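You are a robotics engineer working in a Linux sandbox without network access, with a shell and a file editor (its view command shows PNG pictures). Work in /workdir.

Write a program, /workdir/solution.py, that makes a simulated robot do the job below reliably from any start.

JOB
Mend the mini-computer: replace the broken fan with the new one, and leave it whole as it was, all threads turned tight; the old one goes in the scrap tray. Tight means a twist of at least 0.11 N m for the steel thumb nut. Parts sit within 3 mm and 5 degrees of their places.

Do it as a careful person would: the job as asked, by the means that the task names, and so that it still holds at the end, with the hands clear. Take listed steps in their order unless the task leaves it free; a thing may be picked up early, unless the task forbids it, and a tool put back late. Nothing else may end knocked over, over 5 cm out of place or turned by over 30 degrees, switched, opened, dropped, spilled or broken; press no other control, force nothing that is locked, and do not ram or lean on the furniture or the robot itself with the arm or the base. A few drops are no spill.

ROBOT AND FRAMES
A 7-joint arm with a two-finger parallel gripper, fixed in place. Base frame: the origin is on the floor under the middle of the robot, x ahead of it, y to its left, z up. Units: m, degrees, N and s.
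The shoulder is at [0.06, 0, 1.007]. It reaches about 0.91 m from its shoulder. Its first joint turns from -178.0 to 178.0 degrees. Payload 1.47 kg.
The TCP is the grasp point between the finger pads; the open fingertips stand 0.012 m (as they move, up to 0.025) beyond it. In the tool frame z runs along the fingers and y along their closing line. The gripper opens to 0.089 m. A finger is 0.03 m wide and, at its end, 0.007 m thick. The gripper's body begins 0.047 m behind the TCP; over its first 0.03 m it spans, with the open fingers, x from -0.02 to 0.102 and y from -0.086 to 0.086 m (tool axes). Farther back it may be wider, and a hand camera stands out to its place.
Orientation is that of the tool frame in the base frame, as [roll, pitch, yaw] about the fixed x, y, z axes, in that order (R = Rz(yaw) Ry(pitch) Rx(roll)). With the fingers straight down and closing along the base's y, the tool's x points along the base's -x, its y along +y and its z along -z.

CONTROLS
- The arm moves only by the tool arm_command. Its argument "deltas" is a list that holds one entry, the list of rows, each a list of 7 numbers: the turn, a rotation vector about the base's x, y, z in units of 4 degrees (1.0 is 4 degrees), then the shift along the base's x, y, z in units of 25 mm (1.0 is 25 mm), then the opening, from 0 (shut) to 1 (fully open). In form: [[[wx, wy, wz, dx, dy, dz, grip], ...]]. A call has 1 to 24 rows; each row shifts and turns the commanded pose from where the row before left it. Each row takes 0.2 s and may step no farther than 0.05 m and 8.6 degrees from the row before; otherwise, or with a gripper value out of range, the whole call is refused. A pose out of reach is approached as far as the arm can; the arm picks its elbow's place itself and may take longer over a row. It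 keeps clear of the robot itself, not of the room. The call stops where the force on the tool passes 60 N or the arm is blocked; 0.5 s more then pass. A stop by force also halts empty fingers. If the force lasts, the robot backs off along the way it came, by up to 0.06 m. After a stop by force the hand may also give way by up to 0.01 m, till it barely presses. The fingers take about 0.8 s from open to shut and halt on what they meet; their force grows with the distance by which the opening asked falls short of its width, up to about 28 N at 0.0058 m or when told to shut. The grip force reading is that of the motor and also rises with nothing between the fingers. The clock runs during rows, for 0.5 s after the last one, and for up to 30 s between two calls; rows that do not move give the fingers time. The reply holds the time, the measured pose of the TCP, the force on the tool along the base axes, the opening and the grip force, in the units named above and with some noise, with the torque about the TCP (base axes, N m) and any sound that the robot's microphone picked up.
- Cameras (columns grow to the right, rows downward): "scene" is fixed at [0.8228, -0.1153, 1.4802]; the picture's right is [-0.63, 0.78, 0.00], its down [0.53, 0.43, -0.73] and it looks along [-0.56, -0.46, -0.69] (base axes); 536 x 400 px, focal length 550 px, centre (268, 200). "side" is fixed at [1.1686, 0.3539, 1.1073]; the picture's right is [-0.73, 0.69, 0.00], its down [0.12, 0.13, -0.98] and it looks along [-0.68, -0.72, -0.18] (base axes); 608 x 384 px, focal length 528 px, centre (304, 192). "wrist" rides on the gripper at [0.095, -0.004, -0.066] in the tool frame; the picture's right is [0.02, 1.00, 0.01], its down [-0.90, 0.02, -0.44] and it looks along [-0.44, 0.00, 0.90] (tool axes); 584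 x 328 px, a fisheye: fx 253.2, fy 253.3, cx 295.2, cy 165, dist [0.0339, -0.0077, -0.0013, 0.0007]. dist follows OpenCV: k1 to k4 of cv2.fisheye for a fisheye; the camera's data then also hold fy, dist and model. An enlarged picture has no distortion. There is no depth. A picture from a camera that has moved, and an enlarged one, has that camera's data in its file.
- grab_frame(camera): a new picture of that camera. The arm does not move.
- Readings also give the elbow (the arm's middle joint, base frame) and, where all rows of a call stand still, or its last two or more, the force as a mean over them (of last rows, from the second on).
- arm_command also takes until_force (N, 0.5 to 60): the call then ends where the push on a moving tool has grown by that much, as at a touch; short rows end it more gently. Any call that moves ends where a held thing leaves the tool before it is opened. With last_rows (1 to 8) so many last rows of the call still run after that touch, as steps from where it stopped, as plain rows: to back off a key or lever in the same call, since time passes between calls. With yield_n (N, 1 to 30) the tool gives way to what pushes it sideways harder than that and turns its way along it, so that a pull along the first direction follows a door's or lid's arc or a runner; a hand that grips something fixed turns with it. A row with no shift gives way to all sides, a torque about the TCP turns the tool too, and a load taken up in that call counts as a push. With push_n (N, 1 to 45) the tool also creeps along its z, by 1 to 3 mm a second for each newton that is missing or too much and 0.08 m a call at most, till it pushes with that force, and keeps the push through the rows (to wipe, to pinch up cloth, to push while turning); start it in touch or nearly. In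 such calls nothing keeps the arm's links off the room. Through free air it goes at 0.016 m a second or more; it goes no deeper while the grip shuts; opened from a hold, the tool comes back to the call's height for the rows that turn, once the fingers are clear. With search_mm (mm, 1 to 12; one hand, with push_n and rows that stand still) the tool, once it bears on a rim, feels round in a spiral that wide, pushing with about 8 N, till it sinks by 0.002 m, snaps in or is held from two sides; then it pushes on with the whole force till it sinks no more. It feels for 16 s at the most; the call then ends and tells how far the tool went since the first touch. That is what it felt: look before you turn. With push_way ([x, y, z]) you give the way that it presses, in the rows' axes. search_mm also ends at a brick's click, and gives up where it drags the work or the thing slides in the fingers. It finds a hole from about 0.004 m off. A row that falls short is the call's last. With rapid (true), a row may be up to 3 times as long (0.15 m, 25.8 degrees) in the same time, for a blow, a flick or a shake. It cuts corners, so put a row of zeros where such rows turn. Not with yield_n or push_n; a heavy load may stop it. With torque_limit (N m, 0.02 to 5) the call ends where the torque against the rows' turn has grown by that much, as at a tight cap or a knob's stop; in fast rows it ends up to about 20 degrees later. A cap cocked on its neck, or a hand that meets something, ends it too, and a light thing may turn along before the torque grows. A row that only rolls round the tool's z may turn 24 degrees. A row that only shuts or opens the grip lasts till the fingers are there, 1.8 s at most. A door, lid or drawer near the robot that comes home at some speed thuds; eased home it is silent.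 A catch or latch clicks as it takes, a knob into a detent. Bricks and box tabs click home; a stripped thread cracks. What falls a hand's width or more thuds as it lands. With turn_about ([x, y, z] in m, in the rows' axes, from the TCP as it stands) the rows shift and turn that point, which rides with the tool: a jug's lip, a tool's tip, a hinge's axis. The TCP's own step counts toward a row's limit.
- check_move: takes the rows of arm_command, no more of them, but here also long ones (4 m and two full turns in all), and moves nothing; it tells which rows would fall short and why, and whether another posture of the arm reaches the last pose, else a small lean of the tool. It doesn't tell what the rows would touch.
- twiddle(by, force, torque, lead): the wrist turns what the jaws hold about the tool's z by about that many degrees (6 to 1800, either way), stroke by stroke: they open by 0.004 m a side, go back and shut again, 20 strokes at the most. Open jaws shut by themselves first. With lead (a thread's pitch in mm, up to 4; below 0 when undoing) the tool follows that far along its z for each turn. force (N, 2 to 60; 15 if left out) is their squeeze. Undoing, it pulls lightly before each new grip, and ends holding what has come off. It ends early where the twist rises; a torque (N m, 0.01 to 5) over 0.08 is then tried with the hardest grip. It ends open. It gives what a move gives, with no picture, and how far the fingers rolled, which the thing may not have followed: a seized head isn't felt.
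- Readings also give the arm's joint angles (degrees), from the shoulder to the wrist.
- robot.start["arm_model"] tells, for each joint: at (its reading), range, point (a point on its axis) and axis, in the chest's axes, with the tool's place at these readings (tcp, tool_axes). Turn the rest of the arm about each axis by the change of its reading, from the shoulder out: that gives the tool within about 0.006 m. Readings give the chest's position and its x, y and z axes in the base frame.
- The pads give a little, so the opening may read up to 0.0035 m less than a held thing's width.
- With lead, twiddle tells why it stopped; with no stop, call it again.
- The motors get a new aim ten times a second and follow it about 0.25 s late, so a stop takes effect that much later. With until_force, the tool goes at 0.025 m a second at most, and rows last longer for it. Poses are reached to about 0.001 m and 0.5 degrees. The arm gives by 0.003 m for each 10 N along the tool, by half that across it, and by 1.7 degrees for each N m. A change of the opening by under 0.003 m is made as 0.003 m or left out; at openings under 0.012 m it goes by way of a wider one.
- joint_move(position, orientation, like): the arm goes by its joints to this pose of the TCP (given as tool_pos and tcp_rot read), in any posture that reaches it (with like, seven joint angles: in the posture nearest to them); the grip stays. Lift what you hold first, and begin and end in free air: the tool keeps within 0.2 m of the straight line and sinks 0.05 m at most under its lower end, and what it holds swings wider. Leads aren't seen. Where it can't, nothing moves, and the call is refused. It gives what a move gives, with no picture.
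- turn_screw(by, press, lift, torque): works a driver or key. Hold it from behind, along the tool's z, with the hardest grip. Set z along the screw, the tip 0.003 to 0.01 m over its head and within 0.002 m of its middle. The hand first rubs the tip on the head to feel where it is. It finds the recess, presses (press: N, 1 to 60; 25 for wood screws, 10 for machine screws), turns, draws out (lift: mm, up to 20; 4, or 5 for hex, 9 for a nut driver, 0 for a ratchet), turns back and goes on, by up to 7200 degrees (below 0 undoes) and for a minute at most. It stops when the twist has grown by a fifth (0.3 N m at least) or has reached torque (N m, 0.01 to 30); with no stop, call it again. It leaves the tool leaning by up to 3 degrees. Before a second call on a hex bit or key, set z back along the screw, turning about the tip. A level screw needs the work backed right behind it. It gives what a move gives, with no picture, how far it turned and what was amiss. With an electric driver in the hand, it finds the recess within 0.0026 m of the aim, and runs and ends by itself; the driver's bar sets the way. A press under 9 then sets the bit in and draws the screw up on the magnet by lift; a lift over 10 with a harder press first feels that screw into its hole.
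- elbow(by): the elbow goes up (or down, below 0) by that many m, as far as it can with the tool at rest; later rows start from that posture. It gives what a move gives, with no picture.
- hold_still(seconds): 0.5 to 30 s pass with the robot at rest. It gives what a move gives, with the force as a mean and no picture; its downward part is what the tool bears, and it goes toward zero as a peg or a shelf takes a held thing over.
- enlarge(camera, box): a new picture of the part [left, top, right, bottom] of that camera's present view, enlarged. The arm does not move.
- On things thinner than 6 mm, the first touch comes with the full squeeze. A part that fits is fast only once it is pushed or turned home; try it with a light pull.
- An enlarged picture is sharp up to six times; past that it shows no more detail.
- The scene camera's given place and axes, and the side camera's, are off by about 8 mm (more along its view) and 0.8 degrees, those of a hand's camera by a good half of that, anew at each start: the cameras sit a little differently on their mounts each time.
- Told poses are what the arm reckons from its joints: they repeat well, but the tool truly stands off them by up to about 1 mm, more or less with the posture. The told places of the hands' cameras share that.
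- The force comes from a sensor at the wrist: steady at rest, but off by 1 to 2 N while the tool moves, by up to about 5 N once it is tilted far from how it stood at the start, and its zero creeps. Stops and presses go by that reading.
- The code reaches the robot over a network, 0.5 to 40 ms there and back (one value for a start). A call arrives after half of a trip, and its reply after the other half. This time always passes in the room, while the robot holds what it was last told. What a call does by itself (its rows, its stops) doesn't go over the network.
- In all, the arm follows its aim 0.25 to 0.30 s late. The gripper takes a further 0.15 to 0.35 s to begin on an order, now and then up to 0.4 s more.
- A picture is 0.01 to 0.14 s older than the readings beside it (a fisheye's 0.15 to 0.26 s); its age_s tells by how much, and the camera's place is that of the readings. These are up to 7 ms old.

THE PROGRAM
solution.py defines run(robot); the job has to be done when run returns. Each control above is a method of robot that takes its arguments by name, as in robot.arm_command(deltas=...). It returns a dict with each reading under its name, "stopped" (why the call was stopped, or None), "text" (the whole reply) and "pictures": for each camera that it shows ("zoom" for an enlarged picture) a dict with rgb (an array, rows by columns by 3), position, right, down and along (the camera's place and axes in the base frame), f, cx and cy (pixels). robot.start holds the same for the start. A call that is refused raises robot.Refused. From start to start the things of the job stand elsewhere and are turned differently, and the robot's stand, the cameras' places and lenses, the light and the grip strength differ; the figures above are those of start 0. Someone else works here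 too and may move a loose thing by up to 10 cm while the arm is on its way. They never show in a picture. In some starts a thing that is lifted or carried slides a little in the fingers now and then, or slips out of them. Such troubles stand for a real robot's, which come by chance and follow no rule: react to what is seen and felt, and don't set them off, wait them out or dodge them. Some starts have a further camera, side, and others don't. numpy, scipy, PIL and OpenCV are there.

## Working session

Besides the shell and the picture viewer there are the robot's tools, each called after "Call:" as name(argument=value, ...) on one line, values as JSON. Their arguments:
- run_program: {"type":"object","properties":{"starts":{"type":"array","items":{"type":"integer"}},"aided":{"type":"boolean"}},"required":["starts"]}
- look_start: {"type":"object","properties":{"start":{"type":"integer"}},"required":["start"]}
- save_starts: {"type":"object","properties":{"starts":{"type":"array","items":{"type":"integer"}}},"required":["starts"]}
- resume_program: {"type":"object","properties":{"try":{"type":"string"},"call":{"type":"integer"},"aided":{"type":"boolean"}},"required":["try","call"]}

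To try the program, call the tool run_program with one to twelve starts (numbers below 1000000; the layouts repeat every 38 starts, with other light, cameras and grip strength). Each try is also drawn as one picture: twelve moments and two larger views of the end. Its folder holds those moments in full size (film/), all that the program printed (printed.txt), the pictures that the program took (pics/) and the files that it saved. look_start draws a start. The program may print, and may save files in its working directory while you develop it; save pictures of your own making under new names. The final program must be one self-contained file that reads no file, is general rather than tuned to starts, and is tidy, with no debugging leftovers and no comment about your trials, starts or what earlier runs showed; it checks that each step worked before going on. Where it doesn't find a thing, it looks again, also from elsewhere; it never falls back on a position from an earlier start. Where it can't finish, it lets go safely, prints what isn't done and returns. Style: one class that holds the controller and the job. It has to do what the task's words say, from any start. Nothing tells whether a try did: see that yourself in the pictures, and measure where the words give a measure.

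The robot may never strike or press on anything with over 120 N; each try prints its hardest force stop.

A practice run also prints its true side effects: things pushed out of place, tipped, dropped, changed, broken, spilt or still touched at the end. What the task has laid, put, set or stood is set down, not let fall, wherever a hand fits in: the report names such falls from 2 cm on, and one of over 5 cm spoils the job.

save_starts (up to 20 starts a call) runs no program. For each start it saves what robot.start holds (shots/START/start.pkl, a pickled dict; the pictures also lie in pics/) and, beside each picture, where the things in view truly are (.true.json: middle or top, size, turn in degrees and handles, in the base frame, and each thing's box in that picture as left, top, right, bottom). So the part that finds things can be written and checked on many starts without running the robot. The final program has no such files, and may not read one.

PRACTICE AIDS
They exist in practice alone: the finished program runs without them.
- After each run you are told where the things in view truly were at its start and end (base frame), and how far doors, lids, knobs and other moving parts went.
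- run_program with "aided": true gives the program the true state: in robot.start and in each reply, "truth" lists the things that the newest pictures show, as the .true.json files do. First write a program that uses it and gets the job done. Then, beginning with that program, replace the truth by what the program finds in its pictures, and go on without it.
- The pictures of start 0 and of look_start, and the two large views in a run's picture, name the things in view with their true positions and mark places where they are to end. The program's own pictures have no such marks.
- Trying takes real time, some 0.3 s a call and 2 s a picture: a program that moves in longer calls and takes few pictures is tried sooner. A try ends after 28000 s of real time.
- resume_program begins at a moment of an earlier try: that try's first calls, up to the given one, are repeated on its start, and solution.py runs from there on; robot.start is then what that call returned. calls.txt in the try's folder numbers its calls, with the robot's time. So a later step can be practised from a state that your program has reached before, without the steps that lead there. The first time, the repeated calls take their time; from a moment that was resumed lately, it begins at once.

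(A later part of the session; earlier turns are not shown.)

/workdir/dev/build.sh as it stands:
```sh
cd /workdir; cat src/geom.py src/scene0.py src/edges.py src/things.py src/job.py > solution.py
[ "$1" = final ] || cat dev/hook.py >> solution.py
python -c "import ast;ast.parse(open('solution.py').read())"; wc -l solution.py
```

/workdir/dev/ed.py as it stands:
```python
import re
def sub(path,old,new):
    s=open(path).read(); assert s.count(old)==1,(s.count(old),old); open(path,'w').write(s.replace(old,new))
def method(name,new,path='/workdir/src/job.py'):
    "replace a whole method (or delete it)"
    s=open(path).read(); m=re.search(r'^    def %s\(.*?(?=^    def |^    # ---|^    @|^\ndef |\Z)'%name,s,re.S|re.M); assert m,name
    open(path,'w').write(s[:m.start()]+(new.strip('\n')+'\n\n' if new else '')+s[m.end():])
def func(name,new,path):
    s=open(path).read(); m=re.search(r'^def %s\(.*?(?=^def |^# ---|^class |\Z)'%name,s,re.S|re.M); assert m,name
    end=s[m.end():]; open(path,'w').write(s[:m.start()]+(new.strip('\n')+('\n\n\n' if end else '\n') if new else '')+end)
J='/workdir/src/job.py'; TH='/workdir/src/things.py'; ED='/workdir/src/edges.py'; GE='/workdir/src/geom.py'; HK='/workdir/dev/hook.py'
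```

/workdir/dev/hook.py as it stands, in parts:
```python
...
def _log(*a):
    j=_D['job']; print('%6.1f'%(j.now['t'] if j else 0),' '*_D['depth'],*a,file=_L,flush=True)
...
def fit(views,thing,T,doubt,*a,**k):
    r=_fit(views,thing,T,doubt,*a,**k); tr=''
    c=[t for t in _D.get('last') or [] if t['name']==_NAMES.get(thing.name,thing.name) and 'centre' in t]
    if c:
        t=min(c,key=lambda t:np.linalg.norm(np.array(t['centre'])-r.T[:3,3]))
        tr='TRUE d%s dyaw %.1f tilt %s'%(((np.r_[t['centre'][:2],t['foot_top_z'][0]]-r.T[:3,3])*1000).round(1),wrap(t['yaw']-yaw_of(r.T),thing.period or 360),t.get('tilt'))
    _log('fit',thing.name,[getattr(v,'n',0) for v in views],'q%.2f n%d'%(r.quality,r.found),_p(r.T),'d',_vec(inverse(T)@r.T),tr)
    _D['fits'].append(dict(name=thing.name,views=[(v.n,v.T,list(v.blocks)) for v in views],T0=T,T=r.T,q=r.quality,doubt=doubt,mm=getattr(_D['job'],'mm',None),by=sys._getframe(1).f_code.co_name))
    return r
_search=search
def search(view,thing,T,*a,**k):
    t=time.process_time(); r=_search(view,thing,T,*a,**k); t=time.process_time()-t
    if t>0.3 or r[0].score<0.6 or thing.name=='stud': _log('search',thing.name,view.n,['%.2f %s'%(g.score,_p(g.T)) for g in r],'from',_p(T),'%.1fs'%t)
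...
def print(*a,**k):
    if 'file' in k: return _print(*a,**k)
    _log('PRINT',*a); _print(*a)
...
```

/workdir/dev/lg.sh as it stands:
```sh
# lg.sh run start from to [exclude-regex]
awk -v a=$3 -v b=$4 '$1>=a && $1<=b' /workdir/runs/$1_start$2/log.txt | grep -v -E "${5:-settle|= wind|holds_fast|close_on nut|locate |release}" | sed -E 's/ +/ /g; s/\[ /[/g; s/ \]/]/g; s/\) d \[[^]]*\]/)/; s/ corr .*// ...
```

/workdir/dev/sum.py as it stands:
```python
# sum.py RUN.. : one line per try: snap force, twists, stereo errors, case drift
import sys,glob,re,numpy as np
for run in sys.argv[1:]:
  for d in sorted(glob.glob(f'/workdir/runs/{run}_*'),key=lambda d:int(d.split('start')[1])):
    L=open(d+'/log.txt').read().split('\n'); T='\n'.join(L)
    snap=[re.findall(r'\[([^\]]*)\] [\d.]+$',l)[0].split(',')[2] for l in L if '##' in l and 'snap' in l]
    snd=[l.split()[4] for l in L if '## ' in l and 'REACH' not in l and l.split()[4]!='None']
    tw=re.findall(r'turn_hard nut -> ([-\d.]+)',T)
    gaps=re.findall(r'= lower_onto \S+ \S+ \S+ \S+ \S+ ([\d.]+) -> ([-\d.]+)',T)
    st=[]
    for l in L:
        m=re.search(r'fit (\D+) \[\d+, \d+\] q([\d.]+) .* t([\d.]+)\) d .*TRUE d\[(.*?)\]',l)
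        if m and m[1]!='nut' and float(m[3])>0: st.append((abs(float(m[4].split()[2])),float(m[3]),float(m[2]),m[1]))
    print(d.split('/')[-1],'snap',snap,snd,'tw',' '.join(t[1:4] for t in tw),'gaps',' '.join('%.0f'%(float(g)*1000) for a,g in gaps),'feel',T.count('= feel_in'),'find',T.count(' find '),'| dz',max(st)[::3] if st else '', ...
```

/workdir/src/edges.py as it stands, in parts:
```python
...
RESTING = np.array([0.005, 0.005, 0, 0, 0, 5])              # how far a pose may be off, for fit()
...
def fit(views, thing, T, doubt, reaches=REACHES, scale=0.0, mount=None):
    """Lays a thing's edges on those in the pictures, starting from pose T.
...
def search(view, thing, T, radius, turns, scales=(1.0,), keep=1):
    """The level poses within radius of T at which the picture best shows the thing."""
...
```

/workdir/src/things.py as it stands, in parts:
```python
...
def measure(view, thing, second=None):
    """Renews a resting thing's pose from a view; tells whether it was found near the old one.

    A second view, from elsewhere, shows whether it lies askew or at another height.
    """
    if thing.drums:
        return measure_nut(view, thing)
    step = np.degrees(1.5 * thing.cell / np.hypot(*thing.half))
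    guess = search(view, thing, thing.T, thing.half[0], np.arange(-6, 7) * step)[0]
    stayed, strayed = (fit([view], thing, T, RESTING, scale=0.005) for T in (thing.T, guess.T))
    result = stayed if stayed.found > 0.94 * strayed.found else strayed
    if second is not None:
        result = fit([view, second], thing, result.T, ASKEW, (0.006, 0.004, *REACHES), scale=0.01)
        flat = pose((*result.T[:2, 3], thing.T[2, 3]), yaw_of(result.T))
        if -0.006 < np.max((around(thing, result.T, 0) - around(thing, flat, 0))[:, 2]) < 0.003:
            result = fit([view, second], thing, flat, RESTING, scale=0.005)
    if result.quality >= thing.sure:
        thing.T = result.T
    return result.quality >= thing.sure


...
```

```bash
cd /workdir && cat > /tmp/e.py <<'E'
exec(open('/workdir/dev/ed.py').read())
sub(TH,'''            result = fit([view, second], thing, flat, RESTING, scale=0.005)
''','''            result.T = flat
''')
E
python /tmp/e.py; cat > dev/drift.py <<'E'
import sys,glob,re,numpy as np
for run in sys.argv[1:]:
  for d in sorted(glob.glob(f'/workdir/runs/{run}_*')):
    out=[];p0=None;last=None;step=''
    for l in open(d+'/log.txt'):
        m=re.match(r' *[\d.]+  (\w+ [a-z ]*)',l)
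        if m and l[7:9]!='  ': step=m[1].strip().replace('put_aside','off').replace('install','in').replace('learn_seat','see')
        if '= feel_in' in l: out.append('FEEL')
        if '= press_home' in l: out.append('PRESS')
        m=re.search(r'fit (case) .* q([\d.]+) n\d+ \(([-\d.]+) ([-\d.]+) .*TRUE d\[(.*?)\]',l)
        if m:
            p=np.array([float(m[3]),float(m[4])])+np.array(m[5].split()[:2],float); p=np.rint(p)
            if p0 is None: p0=last=p
            if np.abs(p-last).max()>0.5: out.append('%s:%s'%(step,(p-p0).astype(int))); last=p
    print(d.split('/')[-1],' '.join(out))
E
python dev/drift.py 019 026 029; sh dev/lg.sh 029 14 640 690 "locate|release" | cut -c1-150
```

```text
019_start10 PRESS
019_start11 FEEL FEEL PRESS
019_start12 FEEL PRESS
019_start13 FEEL FEEL PRESS
019_start14 PRESS
019_start16 PRESS
019_start17 PRESS
019_start2 FEEL PRESS
019_start31 
019_start37 PRESS
019_start5 PRESS
019_start8 
026_start13 see broken fan:[0 3] PRESS
026_start8 FEEL PRESS
029_start14 see broken fan:[-1  1] FEEL in new fan:[-3 -1] PRESS
029_start3 see broken fan:[0 1] FEEL PRESS
 641.0 = lift tool (-4.0 -445.3 795.6 y-60.7 t0.1) F[0.15 -0.37 0.43] Tq[0.03, 0.01, -0.01] w53.6
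 648.9 fit new fan [450] q0.92 n180 (356.5 -498.7 818.2 y2.6 t0.7) TRUE d[-0.5 -0.3 0.8] dy 0.4
 648.9 fit new fan [450] q0.92 n180 (356.1 -498.7 817.9 y2.6 t0.9) TRUE d[-0.1 -0.3 1.1] dy 0.4
 648.9 fit new fan [450] q0.21 n41 (363.6 -498.4 817.5 y2.7 t2.0) TRUE d[-7.6 -0.6 1.5] dy 0.3
 648.9 fit new fan [450] q0.16 n31 (355.8 -498.7 809.2 y2.6 t0.3) TRUE d[0.2 -0.3 9.8] dy 0.4
 648.9 fit new fan [450] q0.43 n84 (353.6 -498.8 817.3 y2.8 t2.9) TRUE d[2.4 -0.2 1.7] dy 0.2
 648.9 fit new fan [450] q0.90 n176 (355.9 -498.7 817.8 y2.6 t1.0) TRUE d[0.1 -0.3 1.2] dy 0.4
 648.9 fit new fan [450] q0.86 n168 (355.7 -498.7 817.6 y2.6 t1.2) TRUE d[0.3 -0.3 1.4] dy 0.4
 648.9 fit new fan [450] q0.28 n55 (352.1 -498.9 809.3 y2.6 t3.6) TRUE d[3.9 -0.1 9.7] dy 0.4
 648.9 fit new fan [450] q0.88 n172 (356.6 -498.7 818.3 y2.6 t0.7) TRUE d[-0.6 -0.3 0.7] dy 0.4
 648.9 fit new fan [450] q0.18 n36 (365.8 -498.3 817.3 y2.8 t0.3) TRUE d[-9.8 -0.7 1.7] dy 0.2
 648.9 fit new fan [450] q0.22 n44 (367.8 -498.2 817.3 y2.8 t0.2) TRUE d[-11.8 -0.8 1.7] dy 0.2
 648.9 fit new fan [450] q0.15 n27 (363.5 -497.8 810.2 y2.7 t0.3) TRUE d[-7.5 -1.2 8.8] dy 0.3
 648.9 fit new fan [450] q0.91 n178 (356.0 -498.7 817.8 y2.6 t1.1) TRUE d[0. -0.3 1.2] dy 0.4
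 648.9 fit new fan [450] q0.86 n169 (355.7 -498.7 817.6 y2.7 t1.3) TRUE d[0.3 -0.3 1.4] dy 0.3
 648.9 fit new fan [450] q0.29 n56 (355.3 -498.7 815.6 y2.7 t9.1) TRUE d[0.7 -0.3 3.4] dy 0.3
 648.9 fit new fan [450] q0.12 n23 (356.2 -498.3 809.8 y2.7 t12.6) TRUE d[-0.2 -0.7 9.2] dy 0.3
 648.9 fit new fan [450] q0.31 n60 (351.0 -499.0 817.8 y2.6 t9.4) TRUE d[5. 0. 1.2] dy 0.4
 648.9 fit new fan [450] q0.65 n128 (355.1 -498.8 817.3 y2.7 t1.9) TRUE d[0.9 -0.2 1.7] dy 0.3
 648.9 fit new fan [450] q0.82 n160 (355.2 -498.8 817.2 y2.7 t1.5) TRUE d[0.8 -0.2 1.8] dy 0.3
 648.9 fit new fan [450] q0.54 n101 (350.3 -498.9 813.2 y2.6 t4.3) TRUE d[5.7 -0.1 5.8] dy 0.4
 648.9 fit new fan [450] q0.28 n54 (357.4 -498.8 817.4 y2.7 t7.1) TRUE d[-1.4 -0.2 1.6] dy 0.3
 648.9 fit new fan [450] q0.19 n38 (358.4 -498.6 816.5 y2.6 t16.7) TRUE d[-2.4 -0.4 2.5] dy 0.4
 648.9 fit new fan [450] q0.18 n35 (364.1 -498.3 815.9 y2.8 t5.7) TRUE d[-8.1 -0.7 3.1] dy 0.2
 648.9 fit new fan [450] q0.14 n26 (359.5 -498.0 809.8 y2.7 t13.0) TRUE d[-3.5 -1. 9.2] dy 0.3
 648.9 fit new fan [450] q0.28 n54 (356.3 -498.7 817.2 y2.7 t7.2) TRUE d[-0.3 -0.3 1.8] dy 0.3
 648.9 fit new fan [450] q0.36 n70 (360.0 -498.5 816.5 y2.7 t7.2) TRUE d[-4. -0.5 2.5] dy 0.3
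 648.9 fit new fan [450] q0.34 n66 (360.3 -498.4 815.3 y2.6 t9.3) TRUE d[-4.3 -0.6 3.7] dy 0.4
 648.9 fit new fan [450] q0.23 n42 (360.1 -497.9 811.5 y2.9 t13.5) TRUE d[-4.1 -1.1 7.5] dy 0.1
 648.9 fit new fan [450] q0.19 n38 (351.4 -499.0 816.6 y2.7 t6.8) TRUE d[4.6 -0. 2.4] dy 0.3
 648.9 fit new fan [450] q0.30 n58 (355.3 -498.8 816.5 y2.7 t7.0) TRUE d[0.7 -0.2 2.5] dy 0.3
 648.9 fit new fan [450] q0.32 n62 (357.3 -498.6 814.8 y2.6 t11.8) TRUE d[-1.3 -0.4 4.2] dy 0.4
 648.9 fit new fan [450] q0.32 n62 (358.6 -498.5 813.9 y2.9 t8.5) TRUE d[-2.6 -0.5 5.1] dy 0.1
 648.9 fit new fan [450] q0.35 n68 (360.3 -498.5 816.7 y2.7 t7.3) TRUE d[-4.3 -0.5 2.3] dy 0.3
 648.9 fit new fan [450] q0.27 n53 (361.8 -498.5 815.4 y2.9 t11.3) TRUE d[-5.8 -0.5 3.6] dy 0.1
 648.9 fit new fan [450] q0.12 n23 (368.9 -498.0 816.8 y2.6 t12.5) TRUE d[-12.9 -1. 2.2] dy 0.4
 648.9 fit new fan [450] q0.11 n20 (366.0 -498.0 810.9 y2.9 t7.4) TRUE d[-10. -1. 8.1] dy 0.1
 648.9 fit new fan [450] q0.21 n41 (350.4 -499.0 817.5 y2.5 t24.5) TRUE d[5.6 0. 1.5] dy 0.5
 648.9 fit new fan [450] q0.22 n44 (351.2 -498.9 816.5 y2.5 t20.8) TRUE d[4.8 -0.1 2.5] dy 0.5
 648.9 fit new fan [450] q0.20 n38 (355.4 -498.7 814.2 y2.6 t20.0) TRUE d[0.6 -0.3 4.8] dy 0.4
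 648.9 fit new fan [450] q0.23 n44 (353.0 -498.8 812.3 y2.6 t23.4) TRUE d[3. -0.2 6.7] dy 0.4
 648.9 fit new fan [450] q0.27 n51 (346.3 -499.0 818.9 y2.6 t19.6) TRUE d[9.7 -0. 0.1] dy 0.4
 648.9 fit new fan [450] q0.23 n46 (347.6 -499.1 816.2 y2.7 t18.8) TRUE d[8.4 0.1 2.8] dy 0.3
 648.9 fit new fan [450] q0.24 n48 (348.1 -499.1 814.4 y2.5 t21.8) TRUE d[7.9 0.1 4.6] dy 0.5
 648.9 fit new fan [450] q0.22 n40 (351.4 -498.7 812.3 y2.6 t13.4) TRUE d[4.6 -0.3 6.7] dy 0.4
 648.9 fit new fan [450] q0.16 n31 (356.5 -498.6 817.8 y2.7 t23.9) TRUE d[-0.5 -0.4 1.2] dy 0.3
 648.9 fit new fan [450] q0.22 n43 (356.8 -498.6 815.1 y2.7 t19.8) TRUE d[-0.8 -0.4 3.9] dy 0.3
 648.9 fit new fan [450] q0.14 n28 (358.7 -498.6 814.8 y3.0 t23.6) TRUE d[-2.7 -0.4 4.2] dy 0.0
 648.9 fit new fan [450] q0.14 n26 (358.7 -498.6 811.1 y2.7 t20.4) TRUE d[-2.7 -0.4 7.9] dy 0.3
 648.9 fit new fan [450] q0.22 n44 (360.1 -498.6 818.9 y2.7 t18.7) TRUE d[-4.1 -0.4 0.1] dy 0.3
 648.9 fit new fan [450] q0.23 n45 (361.7 -498.3 816.1 y2.7 t20.9) TRUE d[-5.7 -0.7 2.9] dy 0.3
 648.9 fit new fan [450] q0.15 n28 (360.6 -498.2 813.6 y2.8 t21.5) TRUE d[-4.6 -0.8 5.4] dy 0.2
 648.9 fit new fan [450] q0.17 n33 (363.7 -498.4 812.6 y2.7 t18.3) TRUE d[-7.7 -0.6 6.4] dy 0.3
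 648.9 fit new fan [450] q0.20 n40 (356.6 -498.5 817.9 y2.8 t21.4) TRUE d[-0.6 -0.5 1.1] dy 0.2
 648.9 fit new fan [450] q0.22 n43 (354.5 -498.8 815.5 y2.7 t21.6) TRUE d[1.5 -0.2 3.5] dy 0.3
 648.9 fit new fan [450] q0.20 n37 (359.2 -498.4 815.3 y2.5 t22.3) TRUE d[-3.2 -0.6 3.7] dy 0.5
 648.9 fit new fan [450] q0.19 n34 (359.6 -498.1 813.3 y2.9 t22.1) TRUE d[-3.6 -0.9 5.7] dy 0.1
 648.9 fit new fan [450] q0.18 n35 (364.0 -498.1 817.6 y2.8 t21.5) TRUE d[-8. -0.9 1.4] dy 0.2
 648.9 fit new fan [450] q0.21 n42 (365.2 -498.3 815.2 y2.9 t16.8) TRUE d[-9.2 -0.7 3.8] dy 0.1
 648.9 fit new fan [450] q0.19 n36 (366.6 -498.0 814.0 y2.7 t19.9) TRUE d[-10.6 -1. 5.] dy 0.3
 648.9 fit new fan [450] q0.18 n33 (368.9 -497.7 813.5 y2.6 t23.8) TRUE d[-12.9 -1.3 5.5] dy 0.4
 648.9 = check_hold view450 in_hand [-0.33 0.13 -25.74 -0.13 0.55 -0.09]
 648.9 fit case [450] q0.80 n98 (339.2 -498.9 754.2 y2.8) TRUE d[-1.2 -0.1 -0.2] dy 0.2
 648.9 fit case [450] q0.80 n98 (339.2 -498.9 754.2 y2.8) TRUE d[-1.2 -0.1 -0.2] dy 0.2
 653.7 = settle (359.2 -498.0 813.5 y2.9 t0.6) err [-0.59 -0.57 0.31 0.16 0.26 -0.23] F[-0.06 -0.37 0.29]
 657.7 = lower_onto (359.1 -497.9 775.7 y2.8) 0.0120 -> 0.0036 tool (358.5 -498.4 805.1 y2.7 t0.4) F[-0.3 -0.3 0.3] Tq[0.04, -0.01, 0.0] w53.6 ff27
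 675.0 = feel_in -> 0.0040 tool (355.3 -500.2 801.1 y2.0 t0.6) F[-0.31 -0.53 6.14] Tq[0.11, 0.11, 0.16] w53.6
 685.1 fit case [465] q0.61 n118 (337.8 -501.2 754.2 y2.9) TRUE d[-1.8 0.2 -0.2] dy 0.1
 685.1 fit case [465] q0.90 n174 (335.7 -501.2 754.2 y2.9) TRUE d[0.3 0.2 -0.2] dy 0.1
 687.6 fit new fan [468] q1.00 n196 (355.9 -499.9 775.7 y2.0) TRUE d[-0.9 -0.1 -0.7] dy -0.0
 687.6 fit new fan [468] q1.00 n196 (355.9 -499.9 775.7 y2.0) TRUE d[-0.9 -0.1 -0.7] dy -0.0
```

```bash
cd /workdir && cat > /tmp/e.py <<'E'
exec(open('/workdir/dev/ed.py').read())
sub(HK,'''    _log('fit',thing.name,''','''    by=sys._getframe(1).f_code.co_name
    if by=='check_hold':
        if _D.get('ch',(0,0))[0]==views[0].n and r.quality<=_D['ch'][1]+0.02: return r
        _D['ch']=(views[0].n,r.quality)
    _log('fit',thing.name,''')
E
python /tmp/e.py; sh dev/build.sh
```

```text
1681 solution.py
```

Call:
run_program(starts=[4,6,9,15,18,19,20,21,22,23,24,25], aided=true)

```text
start 4: the program ran to its end; ended at 1197 s after 825 calls; force stops 0; side effects: none; picture: runs/030_start4/film.png
truly, at the start (base frame, m): new fan middle [0.17, -0.416, 0.744], turned -31.0 degrees; vented cover middle [0.318, -0.571, 0.797], turned -177.0 degrees; steel thumb nut middle [0.383, -0.513, 0.798], turned -177.0 degrees; steel thumb nut middle [0.253, -0.629, 0.799], turned 21.0 degrees; scrap top [0.128, -0.607, 0.741], turned 125.0 degrees; scrap tray middle [0.128, -0.607, 0.75], turned 125.0 degrees; mini computer middle [0.318, -0.571, 0.766], turned -177.0 degrees; black plug middle [-0.148, -0.425, 0.743], turned -86.0 degrees; white plug middle [-0.106, -0.529, 0.742], turned -34.0 degrees
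truly, at the end (base frame, m): new fan middle [0.34, -0.569, 0.763], turned 3.0 degrees; vented cover middle [0.32, -0.57, 0.797], turned -177.0 degrees; steel thumb nut middle [0.384, -0.512, 0.798], turned -53.0 degrees; steel thumb nut middle [0.254, -0.627, 0.798], turned 68.0 degrees; broken fan middle [0.126, -0.606, 0.748], turned 125.0 degrees; scrap top [0.128, -0.607, 0.741], turned 125.0 degrees; mini computer middle [0.319, -0.57, 0.766], turned -177.0 degrees; scrap tray middle [0.128, -0.607, 0.75], turned 125.0 degrees; leaflet middle [0.374, -0.827, 0.864], turned -179.0 degrees; white plug middle [-0.106, -0.529, 0.742], turned -34.0 degrees
Done.
t 1196.6 calls 825

start 6: the program ran to its end; ended at 1273 s after 839 calls; force stops 0; side effects: none; picture: runs/030_start6/film.png
truly, at the start (base frame, m): new fan middle [0.1, -0.44, 0.694], turned 44.0 degrees; vented cover middle [0.258, -0.544, 0.746], turned -174.0 degrees; steel thumb nut middle [0.324, -0.478, 0.746], turned -174.0 degrees; steel thumb nut middle [0.191, -0.609, 0.747], turned 57.0 degrees; scrap top [0.075, -0.625, 0.691], turned 102.0 degrees
truly, at the end (base frame, m): new fan middle [0.279, -0.538, 0.713], turned 96.0 degrees; vented cover middle [0.258, -0.54, 0.746], turned -174.0 degrees; steel thumb nut middle [0.324, -0.475, 0.746], turned -24.0 degrees; steel thumb nut middle [0.191, -0.606, 0.746], turned 12.0 degrees; broken fan middle [0.076, -0.626, 0.698], turned 102.0 degrees; scrap top [0.075, -0.625, 0.691], turned 102.0 degrees; mini computer middle [0.258, -0.54, 0.715], turned -174.0 degrees; scrap tray middle [0.075, -0.625, 0.699], turned 102.0 degrees; leaflet middle [0.213, -0.842, 0.811], turned 170.0 degrees
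Done.
t 1272.9 calls 839

start 9: the program ran to its end; ended at 1386 s after 917 calls; force stops 0; side effects: none; picture: runs/030_start9/film.png
truly, at the start (base frame, m): new fan middle [0.446, -0.233, 0.783], turned -25.0 degrees; vented cover middle [0.613, -0.257, 0.842], turned -125.0 degrees; steel thumb nut middle [0.608, -0.162, 0.843], turned -125.0 degrees; steel thumb nut middle [0.618, -0.351, 0.843], turned -125.0 degrees; scrap top [0.428, -0.492, 0.78], turned -158.0 degrees; mini computer middle [0.613, -0.257, 0.807], turned -125.0 degrees; scrap tray middle [0.428, -0.492, 0.789], turned -158.0 degrees
truly, at the end (base frame, m): new fan middle [0.626, -0.238, 0.805], turned 53.0 degrees; vented cover middle [0.613, -0.255, 0.842], turned -127.0 degrees; steel thumb nut middle [0.61, -0.161, 0.843], turned 111.0 degrees; steel thumb nut middle [0.616, -0.351, 0.843], turned 140.0 degrees; broken fan middle [0.427, -0.488, 0.788], turned 112.0 degrees; scrap top [0.428, -0.492, 0.78], turned -158.0 degrees; mini computer middle [0.613, -0.256, 0.807], turned -127.0 degrees; leaflet middle [0.828, -0.482, 0.914], turned -156.0 degrees; scrap tray middle [0.428, -0.492, 0.789], turned -158.0 degrees
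Disturbed: the cover is no longer where it was
Done.
t 1386.3 calls 917

start 15: the program ran to its end; ended at 1307 s after 902 calls; force stops 0; side effects: none; picture: runs/030_start15/film.png
truly, at the start (base frame, m): new fan middle [0.241, -0.264, 0.766], turned -124.0 degrees; vented cover middle [0.547, -0.124, 0.821], turned -155.0 degrees; steel thumb nut middle [0.585, -0.049, 0.822], turned 143.0 degrees; steel thumb nut middle [0.51, -0.199, 0.822], turned 137.0 degrees; scrap top [0.386, -0.266, 0.763], turned 25.0 degrees; mini computer middle [0.547, -0.124, 0.788], turned -155.0 degrees; scrap tray middle [0.386, -0.266, 0.771], turned 25.0 degrees; leaflet middle [0.671, -0.34, 0.887], turned -136.0 degrees
truly, at the end (base frame, m): new fan middle [0.564, -0.115, 0.786], turned -66.0 degrees; vented cover middle [0.546, -0.123, 0.821], turned -155.0 degrees; steel thumb nut middle [0.584, -0.048, 0.821], turned -56.0 degrees; steel thumb nut middle [0.509, -0.198, 0.821], turned -91.0 degrees; broken fan middle [0.386, -0.265, 0.77], turned 115.0 degrees; scrap top [0.386, -0.265, 0.763], turned 25.0 degrees; mini computer middle [0.546, -0.123, 0.788], turned -155.0 degrees; scrap tray middle [0.386, -0.265, 0.771], turned 25.0 degrees; leaflet middle [0.671, -0.34, 0.887], turned -136.0 degrees
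Done.
t 1306.9 calls 902

start 18: the program ran to its end; ended at 1232 s after 837 calls; force stops 0; side effects: none; picture: runs/030_start18/film.png
truly, at the start (base frame, m): new fan middle [0.216, -0.362, 0.719], turned -155.0 degrees; vented cover middle [0.452, -0.506, 0.784], turned 176.0 degrees; steel thumb nut middle [0.535, -0.449, 0.785], turned 176.0 degrees; steel thumb nut middle [0.37, -0.563, 0.785], turned 176.0 degrees; scrap top [0.243, -0.516, 0.715], turned 113.0 degrees; mini computer middle [0.452, -0.506, 0.746], turned 176.0 degrees; scrap tray middle [0.243, -0.516, 0.723], turned 113.0 degrees
truly, at the end (base frame, m): new fan middle [0.476, -0.507, 0.743], turned -94.0 degrees; vented cover middle [0.452, -0.505, 0.784], turned 176.0 degrees; steel thumb nut middle [0.535, -0.449, 0.785], turned 11.0 degrees; steel thumb nut middle [0.369, -0.562, 0.785], turned 47.0 degrees; broken fan middle [0.241, -0.514, 0.723], turned 113.0 degrees; scrap top [0.243, -0.516, 0.715], turned 113.0 degrees; mini computer middle [0.452, -0.505, 0.746], turned 176.0 degrees; leaflet middle [0.305, -0.742, 0.847], turned -179.0 degrees; scrap tray middle [0.243, -0.516, 0.723], turned 113.0 degrees
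Done.
t 1231.9 calls 837

start 19: the program ran to its end; ended at 1276 s after 851 calls; force stops 0; side effects: none; picture: runs/030_start19/film.png
truly, at the start (base frame, m): new fan middle [0.353, -0.334, 0.741], turned -179.0 degrees; vented cover middle [0.384, -0.475, 0.799], turned 170.0 degrees; steel thumb nut middle [0.457, -0.435, 0.8], turned 170.0 degrees; steel thumb nut middle [0.312, -0.514, 0.8], turned -35.0 degrees; scrap top [0.217, -0.576, 0.737], turned 10.0 degrees; mini computer middle [0.384, -0.475, 0.764], turned 170.0 degrees
truly, at the end (base frame, m): new fan middle [0.403, -0.477, 0.762], turned -100.0 degrees; vented cover middle [0.384, -0.473, 0.799], turned 170.0 degrees; steel thumb nut middle [0.457, -0.434, 0.8], turned -31.0 degrees; steel thumb nut middle [0.312, -0.514, 0.8], turned -56.0 degrees; broken fan middle [0.218, -0.577, 0.744], turned 100.0 degrees; scrap top [0.217, -0.576, 0.737], turned 10.0 degrees; mini computer middle [0.384, -0.474, 0.764], turned 170.0 degrees; scrap tray middle [0.217, -0.576, 0.745], turned 10.0 degrees; leaflet middle [0.345, -0.821, 0.859], turned 170.0 degrees; white plug middle [-0.043, -0.42, 0.739], turned -65.0 degrees
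Done.
t 1276.4 calls 851

start 20: the program ran to its end; ended at 1373 s after 900 calls; force stops 0; side effects: none; picture: runs/030_start20/film.png
truly, at the start (base frame, m): new fan middle [0.436, -0.314, 0.725], turned -113.0 degrees; vented cover middle [0.475, -0.455, 0.782], turned 166.0 degrees; steel thumb nut middle [0.56, -0.416, 0.782], turned -91.0 degrees; steel thumb nut middle [0.391, -0.494, 0.782], turned 166.0 degrees; scrap top [0.282, -0.357, 0.722], turned 108.0 degrees
truly, at the end (base frame, m): new fan middle [0.496, -0.459, 0.746], turned 167.0 degrees; vented cover middle [0.474, -0.454, 0.782], turned 167.0 degrees; steel thumb nut middle [0.559, -0.414, 0.782], turned -127.0 degrees; steel thumb nut middle [0.39, -0.494, 0.782], turned -43.0 degrees; broken fan middle [0.281, -0.356, 0.729], turned 107.0 degrees; scrap top [0.282, -0.357, 0.722], turned 108.0 degrees; mini computer middle [0.475, -0.454, 0.748], turned 167.0 degrees; scrap tray middle [0.282, -0.357, 0.731], turned 108.0 degrees; leaflet middle [0.443, -0.726, 0.844], turned -169.0 degrees; white plug middle [0.064, -0.438, 0.724], turned -46.0 degrees
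Done.
t 1373.5 calls 900

start 21: the program ran to its end; ended at 1294 s after 854 calls; force stops 0; side effects: none; picture: runs/030_start21/film.png
truly, at the start (base frame, m): new fan middle [0.259, -0.351, 0.731], turned -69.0 degrees; vented cover middle [0.403, -0.482, 0.792], turned -161.0 degrees; steel thumb nut middle [0.452, -0.405, 0.792], turned -161.0 degrees; steel thumb nut middle [0.354, -0.559, 0.792], turned -161.0 degrees; scrap top [0.199, -0.53, 0.727], turned -2.0 degrees; black plug middle [-0.099, -0.383, 0.729], turned -83.0 degrees; scrap tray middle [0.199, -0.53, 0.735], turned -2.0 degrees; white plug middle [-0.097, -0.53, 0.729], turned -41.0 degrees; mini computer middle [0.403, -0.482, 0.756], turned -161.0 degrees
truly, at the end (base frame, m): new fan middle [0.422, -0.476, 0.753], turned 19.0 degrees; vented cover middle [0.402, -0.482, 0.792], turned -161.0 degrees; steel thumb nut middle [0.451, -0.406, 0.792], turned -73.0 degrees; steel thumb nut middle [0.354, -0.559, 0.792], turned -42.0 degrees; broken fan middle [0.199, -0.528, 0.735], turned 88.0 degrees; scrap top [0.199, -0.53, 0.727], turned -2.0 degrees; leaflet middle [0.322, -0.725, 0.849], turned -174.0 degrees; mini computer middle [0.402, -0.483, 0.756], turned -161.0 degrees; scrap tray middle [0.199, -0.53, 0.735], turned -2.0 degrees
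Done.
t 1293.7 calls 854

start 22: the program ran to its end; ended at 1267 s after 858 calls; force stops 0; side effects: none; picture: runs/030_start22/film.png
truly, at the start (base frame, m): new fan middle [0.126, -0.494, 0.747], turned -141.0 degrees; vented cover middle [0.427, -0.568, 0.807], turned -177.0 degrees; steel thumb nut middle [0.493, -0.51, 0.808], turned -177.0 degrees; steel thumb nut middle [0.361, -0.626, 0.808], turned -177.0 degrees; scrap top [0.204, -0.618, 0.743], turned -179.0 degrees; black plug middle [-0.03, -0.416, 0.745], turned -91.0 degrees; white plug middle [-0.025, -0.47, 0.744], turned -67.0 degrees; scrap tray middle [0.204, -0.618, 0.751], turned -179.0 degrees
truly, at the end (base frame, m): new fan middle [0.447, -0.563, 0.769], turned -88.0 degrees; vented cover middle [0.426, -0.564, 0.807], turned -178.0 degrees; steel thumb nut middle [0.494, -0.507, 0.808], turned -82.0 degrees; steel thumb nut middle [0.36, -0.621, 0.808], turned -65.0 degrees; broken fan middle [0.204, -0.616, 0.75], turned 91.0 degrees; scrap top [0.204, -0.618, 0.743], turned -179.0 degrees; mini computer middle [0.427, -0.564, 0.771], turned -178.0 degrees; scrap tray middle [0.204, -0.618, 0.751], turned -179.0 degrees; leaflet middle [0.379, -0.867, 0.862], turned -177.0 degrees
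Done.
t 1267.4 calls 858

start 23: the program ran to its end; ended at 1147 s after 776 calls; force stops 0; side effects: none; picture: runs/030_start23/film.png
truly, at the start (base frame, m): new fan middle [0.03, -0.439, 0.643], turned 34.0 degrees; vented cover middle [0.279, -0.559, 0.703], turned -168.0 degrees; steel thumb nut middle [0.34, -0.486, 0.703], turned -168.0 degrees; steel thumb nut middle [0.219, -0.633, 0.704], turned -37.0 degrees; scrap top [0.044, -0.555, 0.639], turned -172.0 degrees; mini computer middle [0.279, -0.559, 0.667], turned -168.0 degrees; scrap tray middle [0.044, -0.555, 0.648], turned -172.0 degrees
truly, at the end (base frame, m): new fan middle [0.299, -0.553, 0.665], turned 101.0 degrees; vented cover middle [0.278, -0.557, 0.703], turned -169.0 degrees; steel thumb nut middle [0.339, -0.484, 0.703], turned -17.0 degrees; steel thumb nut middle [0.217, -0.63, 0.703], turned 64.0 degrees; broken fan middle [0.044, -0.554, 0.647], turned 98.0 degrees; scrap top [0.044, -0.555, 0.639], turned -172.0 degrees; leaflet middle [0.259, -0.784, 0.759], turned 178.0 degrees; mini computer middle [0.278, -0.557, 0.667], turned -169.0 degrees; scrap tray middle [0.044, -0.555, 0.648], turned -172.0 degrees; white plug middle [-0.15, -0.478, 0.641], turned -145.0 degrees
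Done.
t 1147.2 calls 776

start 24: the program ran to its end; ended at 1315 s after 871 calls; force stops 0; side effects: none; picture: runs/030_start24/film.png
truly, at the start (base frame, m): new fan middle [0.183, -0.34, 0.699], turned -160.0 degrees; vented cover middle [0.436, -0.47, 0.76], turned -166.0 degrees; steel thumb nut middle [0.489, -0.4, 0.761], turned -166.0 degrees; steel thumb nut middle [0.383, -0.54, 0.761], turned -166.0 degrees; scrap top [0.21, -0.521, 0.695], turned -99.0 degrees; scrap tray middle [0.21, -0.521, 0.703], turned -99.0 degrees; mini computer middle [0.436, -0.47, 0.724], turned -166.0 degrees; black plug middle [-0.059, -0.345, 0.697], turned -85.0 degrees; white plug middle [-0.084, -0.478, 0.696], turned -83.0 degrees; leaflet middle [0.29, -0.766, 0.816], turned -177.0 degrees
truly, at the end (base frame, m): new fan middle [0.455, -0.464, 0.721], turned -75.0 degrees; vented cover middle [0.436, -0.47, 0.76], turned -166.0 degrees; steel thumb nut middle [0.489, -0.4, 0.761], turned 67.0 degrees; steel thumb nut middle [0.382, -0.539, 0.761], turned 84.0 degrees; broken fan middle [0.211, -0.52, 0.703], turned 81.0 degrees; scrap top [0.21, -0.521, 0.695], turned -99.0 degrees; mini computer middle [0.436, -0.469, 0.724], turned -166.0 degrees; scrap tray middle [0.21, -0.521, 0.703], turned -99.0 degrees; leaflet middle [0.29, -0.766, 0.816], turned -177.0 degrees
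Done.
t 1314.8 calls 871

start 25: the program ran to its end; ended at 949 s after 572 calls; force stops 0; side effects: none; picture: runs/030_start25/film.png
truly, at the start (base frame, m): new fan middle [0.243, -0.412, 0.781], turned 165.0 degrees; vented cover middle [0.387, -0.577, 0.846], turned 175.0 degrees; steel thumb nut middle [0.471, -0.52, 0.847], turned 175.0 degrees; steel thumb nut middle [0.302, -0.635, 0.847], turned 175.0 degrees; scrap top [0.181, -0.552, 0.777], turned -163.0 degrees; mini computer middle [0.387, -0.577, 0.807], turned 175.0 degrees; scrap tray middle [0.181, -0.552, 0.787], turned -163.0 degrees
truly, at the end (base frame, m): new fan middle [0.243, -0.412, 0.781], turned 165.0 degrees; vented cover middle [0.533, -0.535, 0.827], turned 176.0 degrees; blue fan clamp middle [0.41, -0.579, 0.822], turned 175.0 degrees; steel thumb nut middle [0.468, -0.433, 0.783], turned -100.0 degrees; steel thumb nut middle [0.347, -0.425, 0.783], turned -80.0 degrees; broken fan middle [0.41, -0.579, 0.805], turned 175.0 degrees; scrap top [0.181, -0.552, 0.777], turned -163.0 degrees
Disturbed: stopped in row 9: the held thing left the tool; the commanded pose is now the measured one
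Disturbed: the cover is not to be seen
Disturbed: the cover is not to be seen
Disturbed: the cover is not to be seen
Disturbed: the cover is not to be seen
Not done: taking off the cover, and all that comes after it.
t 949.4 calls 572
```

```bash
cd /workdir; python dev/sum.py 030; grep -n "put_aside cover" runs/030_start25/log.txt | head -3; awk '/put_aside cover/{c++} c>=1 && c<=2' runs/030_start25/log.txt | sed -E 's/ +/ /g; s/\) d \[[^]]*\]/)/' | grep -v settle | cut -c1-190 | sed -n 6,34p
```

```text
030_start4 snap [' 5.8'] ['pop', 'snap'] tw .19 .14 .14 .19 gaps -1 -1 0 0 -0 -1 0 0 3 3 feel 0 find 1 | dz (1.3, 'broken fan') t 2.9 q (0.77, 'clamp')
030_start6 snap [' 16.1'] ['pop', 'snap'] tw .27 .24 gaps -1 -1 0 0 -0 -1 0 -0 4 4 feel 0 find 2 | dz (1.3, 'clamp') t 6.7 q (0.85, 'clamp')
030_start9 snap [' 36.7'] ['pop', 'snap'] tw .20 .20 gaps -0 -0 0 1 0 -0 1 0 5 4 feel 0 find 1 | dz (1.0, 'cover') t 2.5 q (0.79, 'clamp')
030_start15 snap [' 14.5'] ['pop', 'snap'] tw .14 .12 .14 .12 .14 .14 gaps -0 -1 -0 0 -0 -1 1 0 4 5 feel 0 find 1 | dz (1.2, 'clamp') t 1.7 q (0.79, 'clamp')
030_start18 snap [' 20.6'] ['pop', 'snap'] tw .21 .23 gaps -1 -1 0 -0 -0 -0 1 0 4 4 feel 0 find 1 | dz (1.5, 'cover') t 1.4 q (0.79, 'clamp')
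030_start19 snap [' 27.4'] ['pop', 'snap'] tw .20 .19 gaps -1 -1 -0 -0 -1 -0 -0 -0 3 4 feel 0 find 1 | dz (1.3, 'cover') t 2.5 q (0.73, 'clamp')
030_start20 snap [' 32.8'] ['pop', 'snap'] tw .20 .19 gaps -0 -1 0 -0 0 -0 1 -0 4 4 feel 0 find 1 | dz (1.9, 'cover') t 6.5 q (0.79, 'clamp')
030_start21 snap [' 16.8'] ['pop', 'snap'] tw .23 .21 gaps -1 -1 -0 -0 -0 -1 -0 -0 4 4 feel 0 find 1 | dz (1.2, 'broken fan') t 0.9 q (0.85, 'clamp')
030_start22 snap [' 9.5'] ['pop', 'snap'] tw .16 .17 .17 .19 gaps -1 -1 -0 1 -0 3 0 0 3 4 feel 1 find 1 | dz (1.3, 'broken fan') t 3.8 q (0.81, 'clamp')
030_start23 snap [' 19.4'] ['pop', 'snap'] tw .27 .27 gaps -1 -1 0 1 0 -0 1 8 4 4 feel 1 find 1 | dz (0.9, 'clamp') t 1.0 q (0.81, 'clamp')
030_start24 snap [' 11.1'] ['pop', 'snap'] tw .17 .17 .20 gaps -1 -1 -0 0 -1 5 0 -0 4 4 feel 1 find 1 | dz (1.2, 'new fan') t 1.4 q (0.79, 'clamp')
030_start25 snap [] [] tw  gaps -1 -1 feel 0 find 9 | dz (39.4, 'cover') t 5.1 q (0.11, 'cover')
171: 477.6  put_aside cover 
193: 511.6  put_aside cover 
266: 624.6  put_aside cover 
 486.0 fit cover [320] q0.96 n385 (386.2 -577.1 833.4 y-4.6 t0.0) TRUE d[-0.2 0.1 -0.4] dyaw -0.4 tilt 0
 486.0 fit cover [320, 323] q0.95 n754 (386.2 -577.2 833.1 y-4.6 t0.3) TRUE d[-0.2 0.2 -0.1] dyaw -0.4 tilt 0
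 486.0 = parking_place cover None -> (626.4 -457.2 773.0 y-4.5 t0.0) corr [ 5.18 -2.68 -9.56 0.07 0.18 -0.33]
 486.0 pick cover (626.4 -457.2 773.0 y-4.5 t0.0) 
 486.0 seize cover (382.3 -576.8 866.9 y-4.6 t9.0) 
 498.7 fit cover [333] q0.96 n241 (386.2 -577.0 833.4 y-4.6 t0.0) TRUE d[-0.2 0. -0.4] dyaw -0.4 tilt 0
 498.7 fit cover [333] q0.96 n241 (386.2 -577.0 833.4 y-4.6 t0.0) TRUE d[-0.2 0. -0.4] dyaw -0.4 tilt 0
 498.7 fit cover [333] q0.96 n241 (386.2 -577.0 833.4 y-4.6 t0.0) TRUE d[-0.2 0. -0.4] dyaw -0.4 tilt 0
 500.6 = close_on cover -> None tool (382.5 -576.5 867.0 y-4.2 t9.0) F[ 1.01 -0.05 -0.65] Tq[-0.07, -0.04, 0.04] w10.9 ff28
 500.6 = take_up cover -> None in_hand [ -1.56 0. -33.82 -0. 9. -0. ]
 503.5 = lift -> None tool (382.4 -576.8 883.8 y-4.2 t8.9) F[ 0.93 -0.23 -3.1 ] Tq[0.03, 0.12, -0.01] w10.9 ff28
 504.3 ## 337 arm_command None stopped in row 9: the held thing left the tool; the commanded pose is now the measured one [0.5269, -0.5042, 0.8881] [0.4, -0.3, -1.3] 0.0
 506.5 !!! put_aside InterruptedError('stopped in row 9: the held thing left the tool; the commanded pose is now the measured one')
 506.5 PRINT Disturbed: stopped in row 9: the held thing left the tool; the commanded pose is now the measured one
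 506.5 recover 
 511.6 put_aside cover 
 511.6 locate cover 
 516.3 search cover 344 ['0.41 (518.5 -534.5 773.0 y-3.4 t0.0)'] from (530.5 -504.5 773.0 y-4.2 t0.0) 0.1s
 516.3 fit cover [344] q0.07 n24 (531.6 -505.0 773.0 y-4.8 t0.0) TRUE d[ 1.4 -30. -0. ] dyaw 0.8 tilt 26
 516.3 fit cover [344] q0.12 n36 (518.1 -534.6 773.0 y-3.6 t0.0) TRUE d[14.9 -0.4 -0. ] dyaw -0.4 tilt 26
 519.8 search cover 344 ['0.41 (518.5 -534.5 773.0 y-3.4 t0.0)'] from (530.5 -504.5 773.0 y-4.2 t0.0) 0.1s
 519.8 fit cover [344] q0.07 n24 (531.6 -505.0 773.0 y-4.8 t0.0) TRUE d[ 1.4 -30. -0. ] dyaw 0.8 tilt 26
 519.8 fit cover [344] q0.12 n36 (518.1 -534.6 773.0 y-3.6 t0.0) TRUE d[14.9 -0.4 -0. ] dyaw -0.4 tilt 26
 519.8 fit cover [344, 348] q0.14 n83 (519.2 -534.3 775.8 y-4.5 t1.9) TRUE d[13.8 -0.7 -2.8] dyaw 0.5 tilt 26
 519.8 find cover 
 524.0 search cover 351 ['0.59 (517.3 -536.9 773.0 y-4.5 t0.0)', '0.39 (369.7 -600.5 773.0 y-94.2 t0.0)', '0.24 (343.3 -467.3 773.0 y-94.2 t0.0)'] from (530.5 -504.5 773.0 y-4.2 t0.0) 1.2s
 524.0 search cover 351 ['0.59 (523.3 -535.7 797.2 y-4.5 t0.0)', '0.37 (357.7 -584.9 797.2 y-83.3 t0.0)', '0.22 (328.9 -439.7 797.2 y-82.0 t0.0)'] from (530.5 -504.5 797.2 y-4.2 t0.0) 1.2s
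 524.0 search cover 351 ['0.57 (525.7 -533.3 813.6 y-4.5 t0.0)', '0.36 (380.5 -594.5 813.6 y-92.9 t0.0)', '0.24 (309.7 -433.7 813.6 y43.0 t0.0)'] from (530.5 -504.5 813.6 y-4.2 t0.0) 1.2s
 524.0 search cover 351 ['0.54 (532.9 -533.3 833.4 y-4.5 t0.0)', '0.38 (376.9 -581.3 833.4 y-92.9 t0.0)', '0.25 (360.1 -451.7 833.4 y85.1 t0.0)'] from (530.5 -504.5 833.4 y-4.2 t0.0) 1.2s
```

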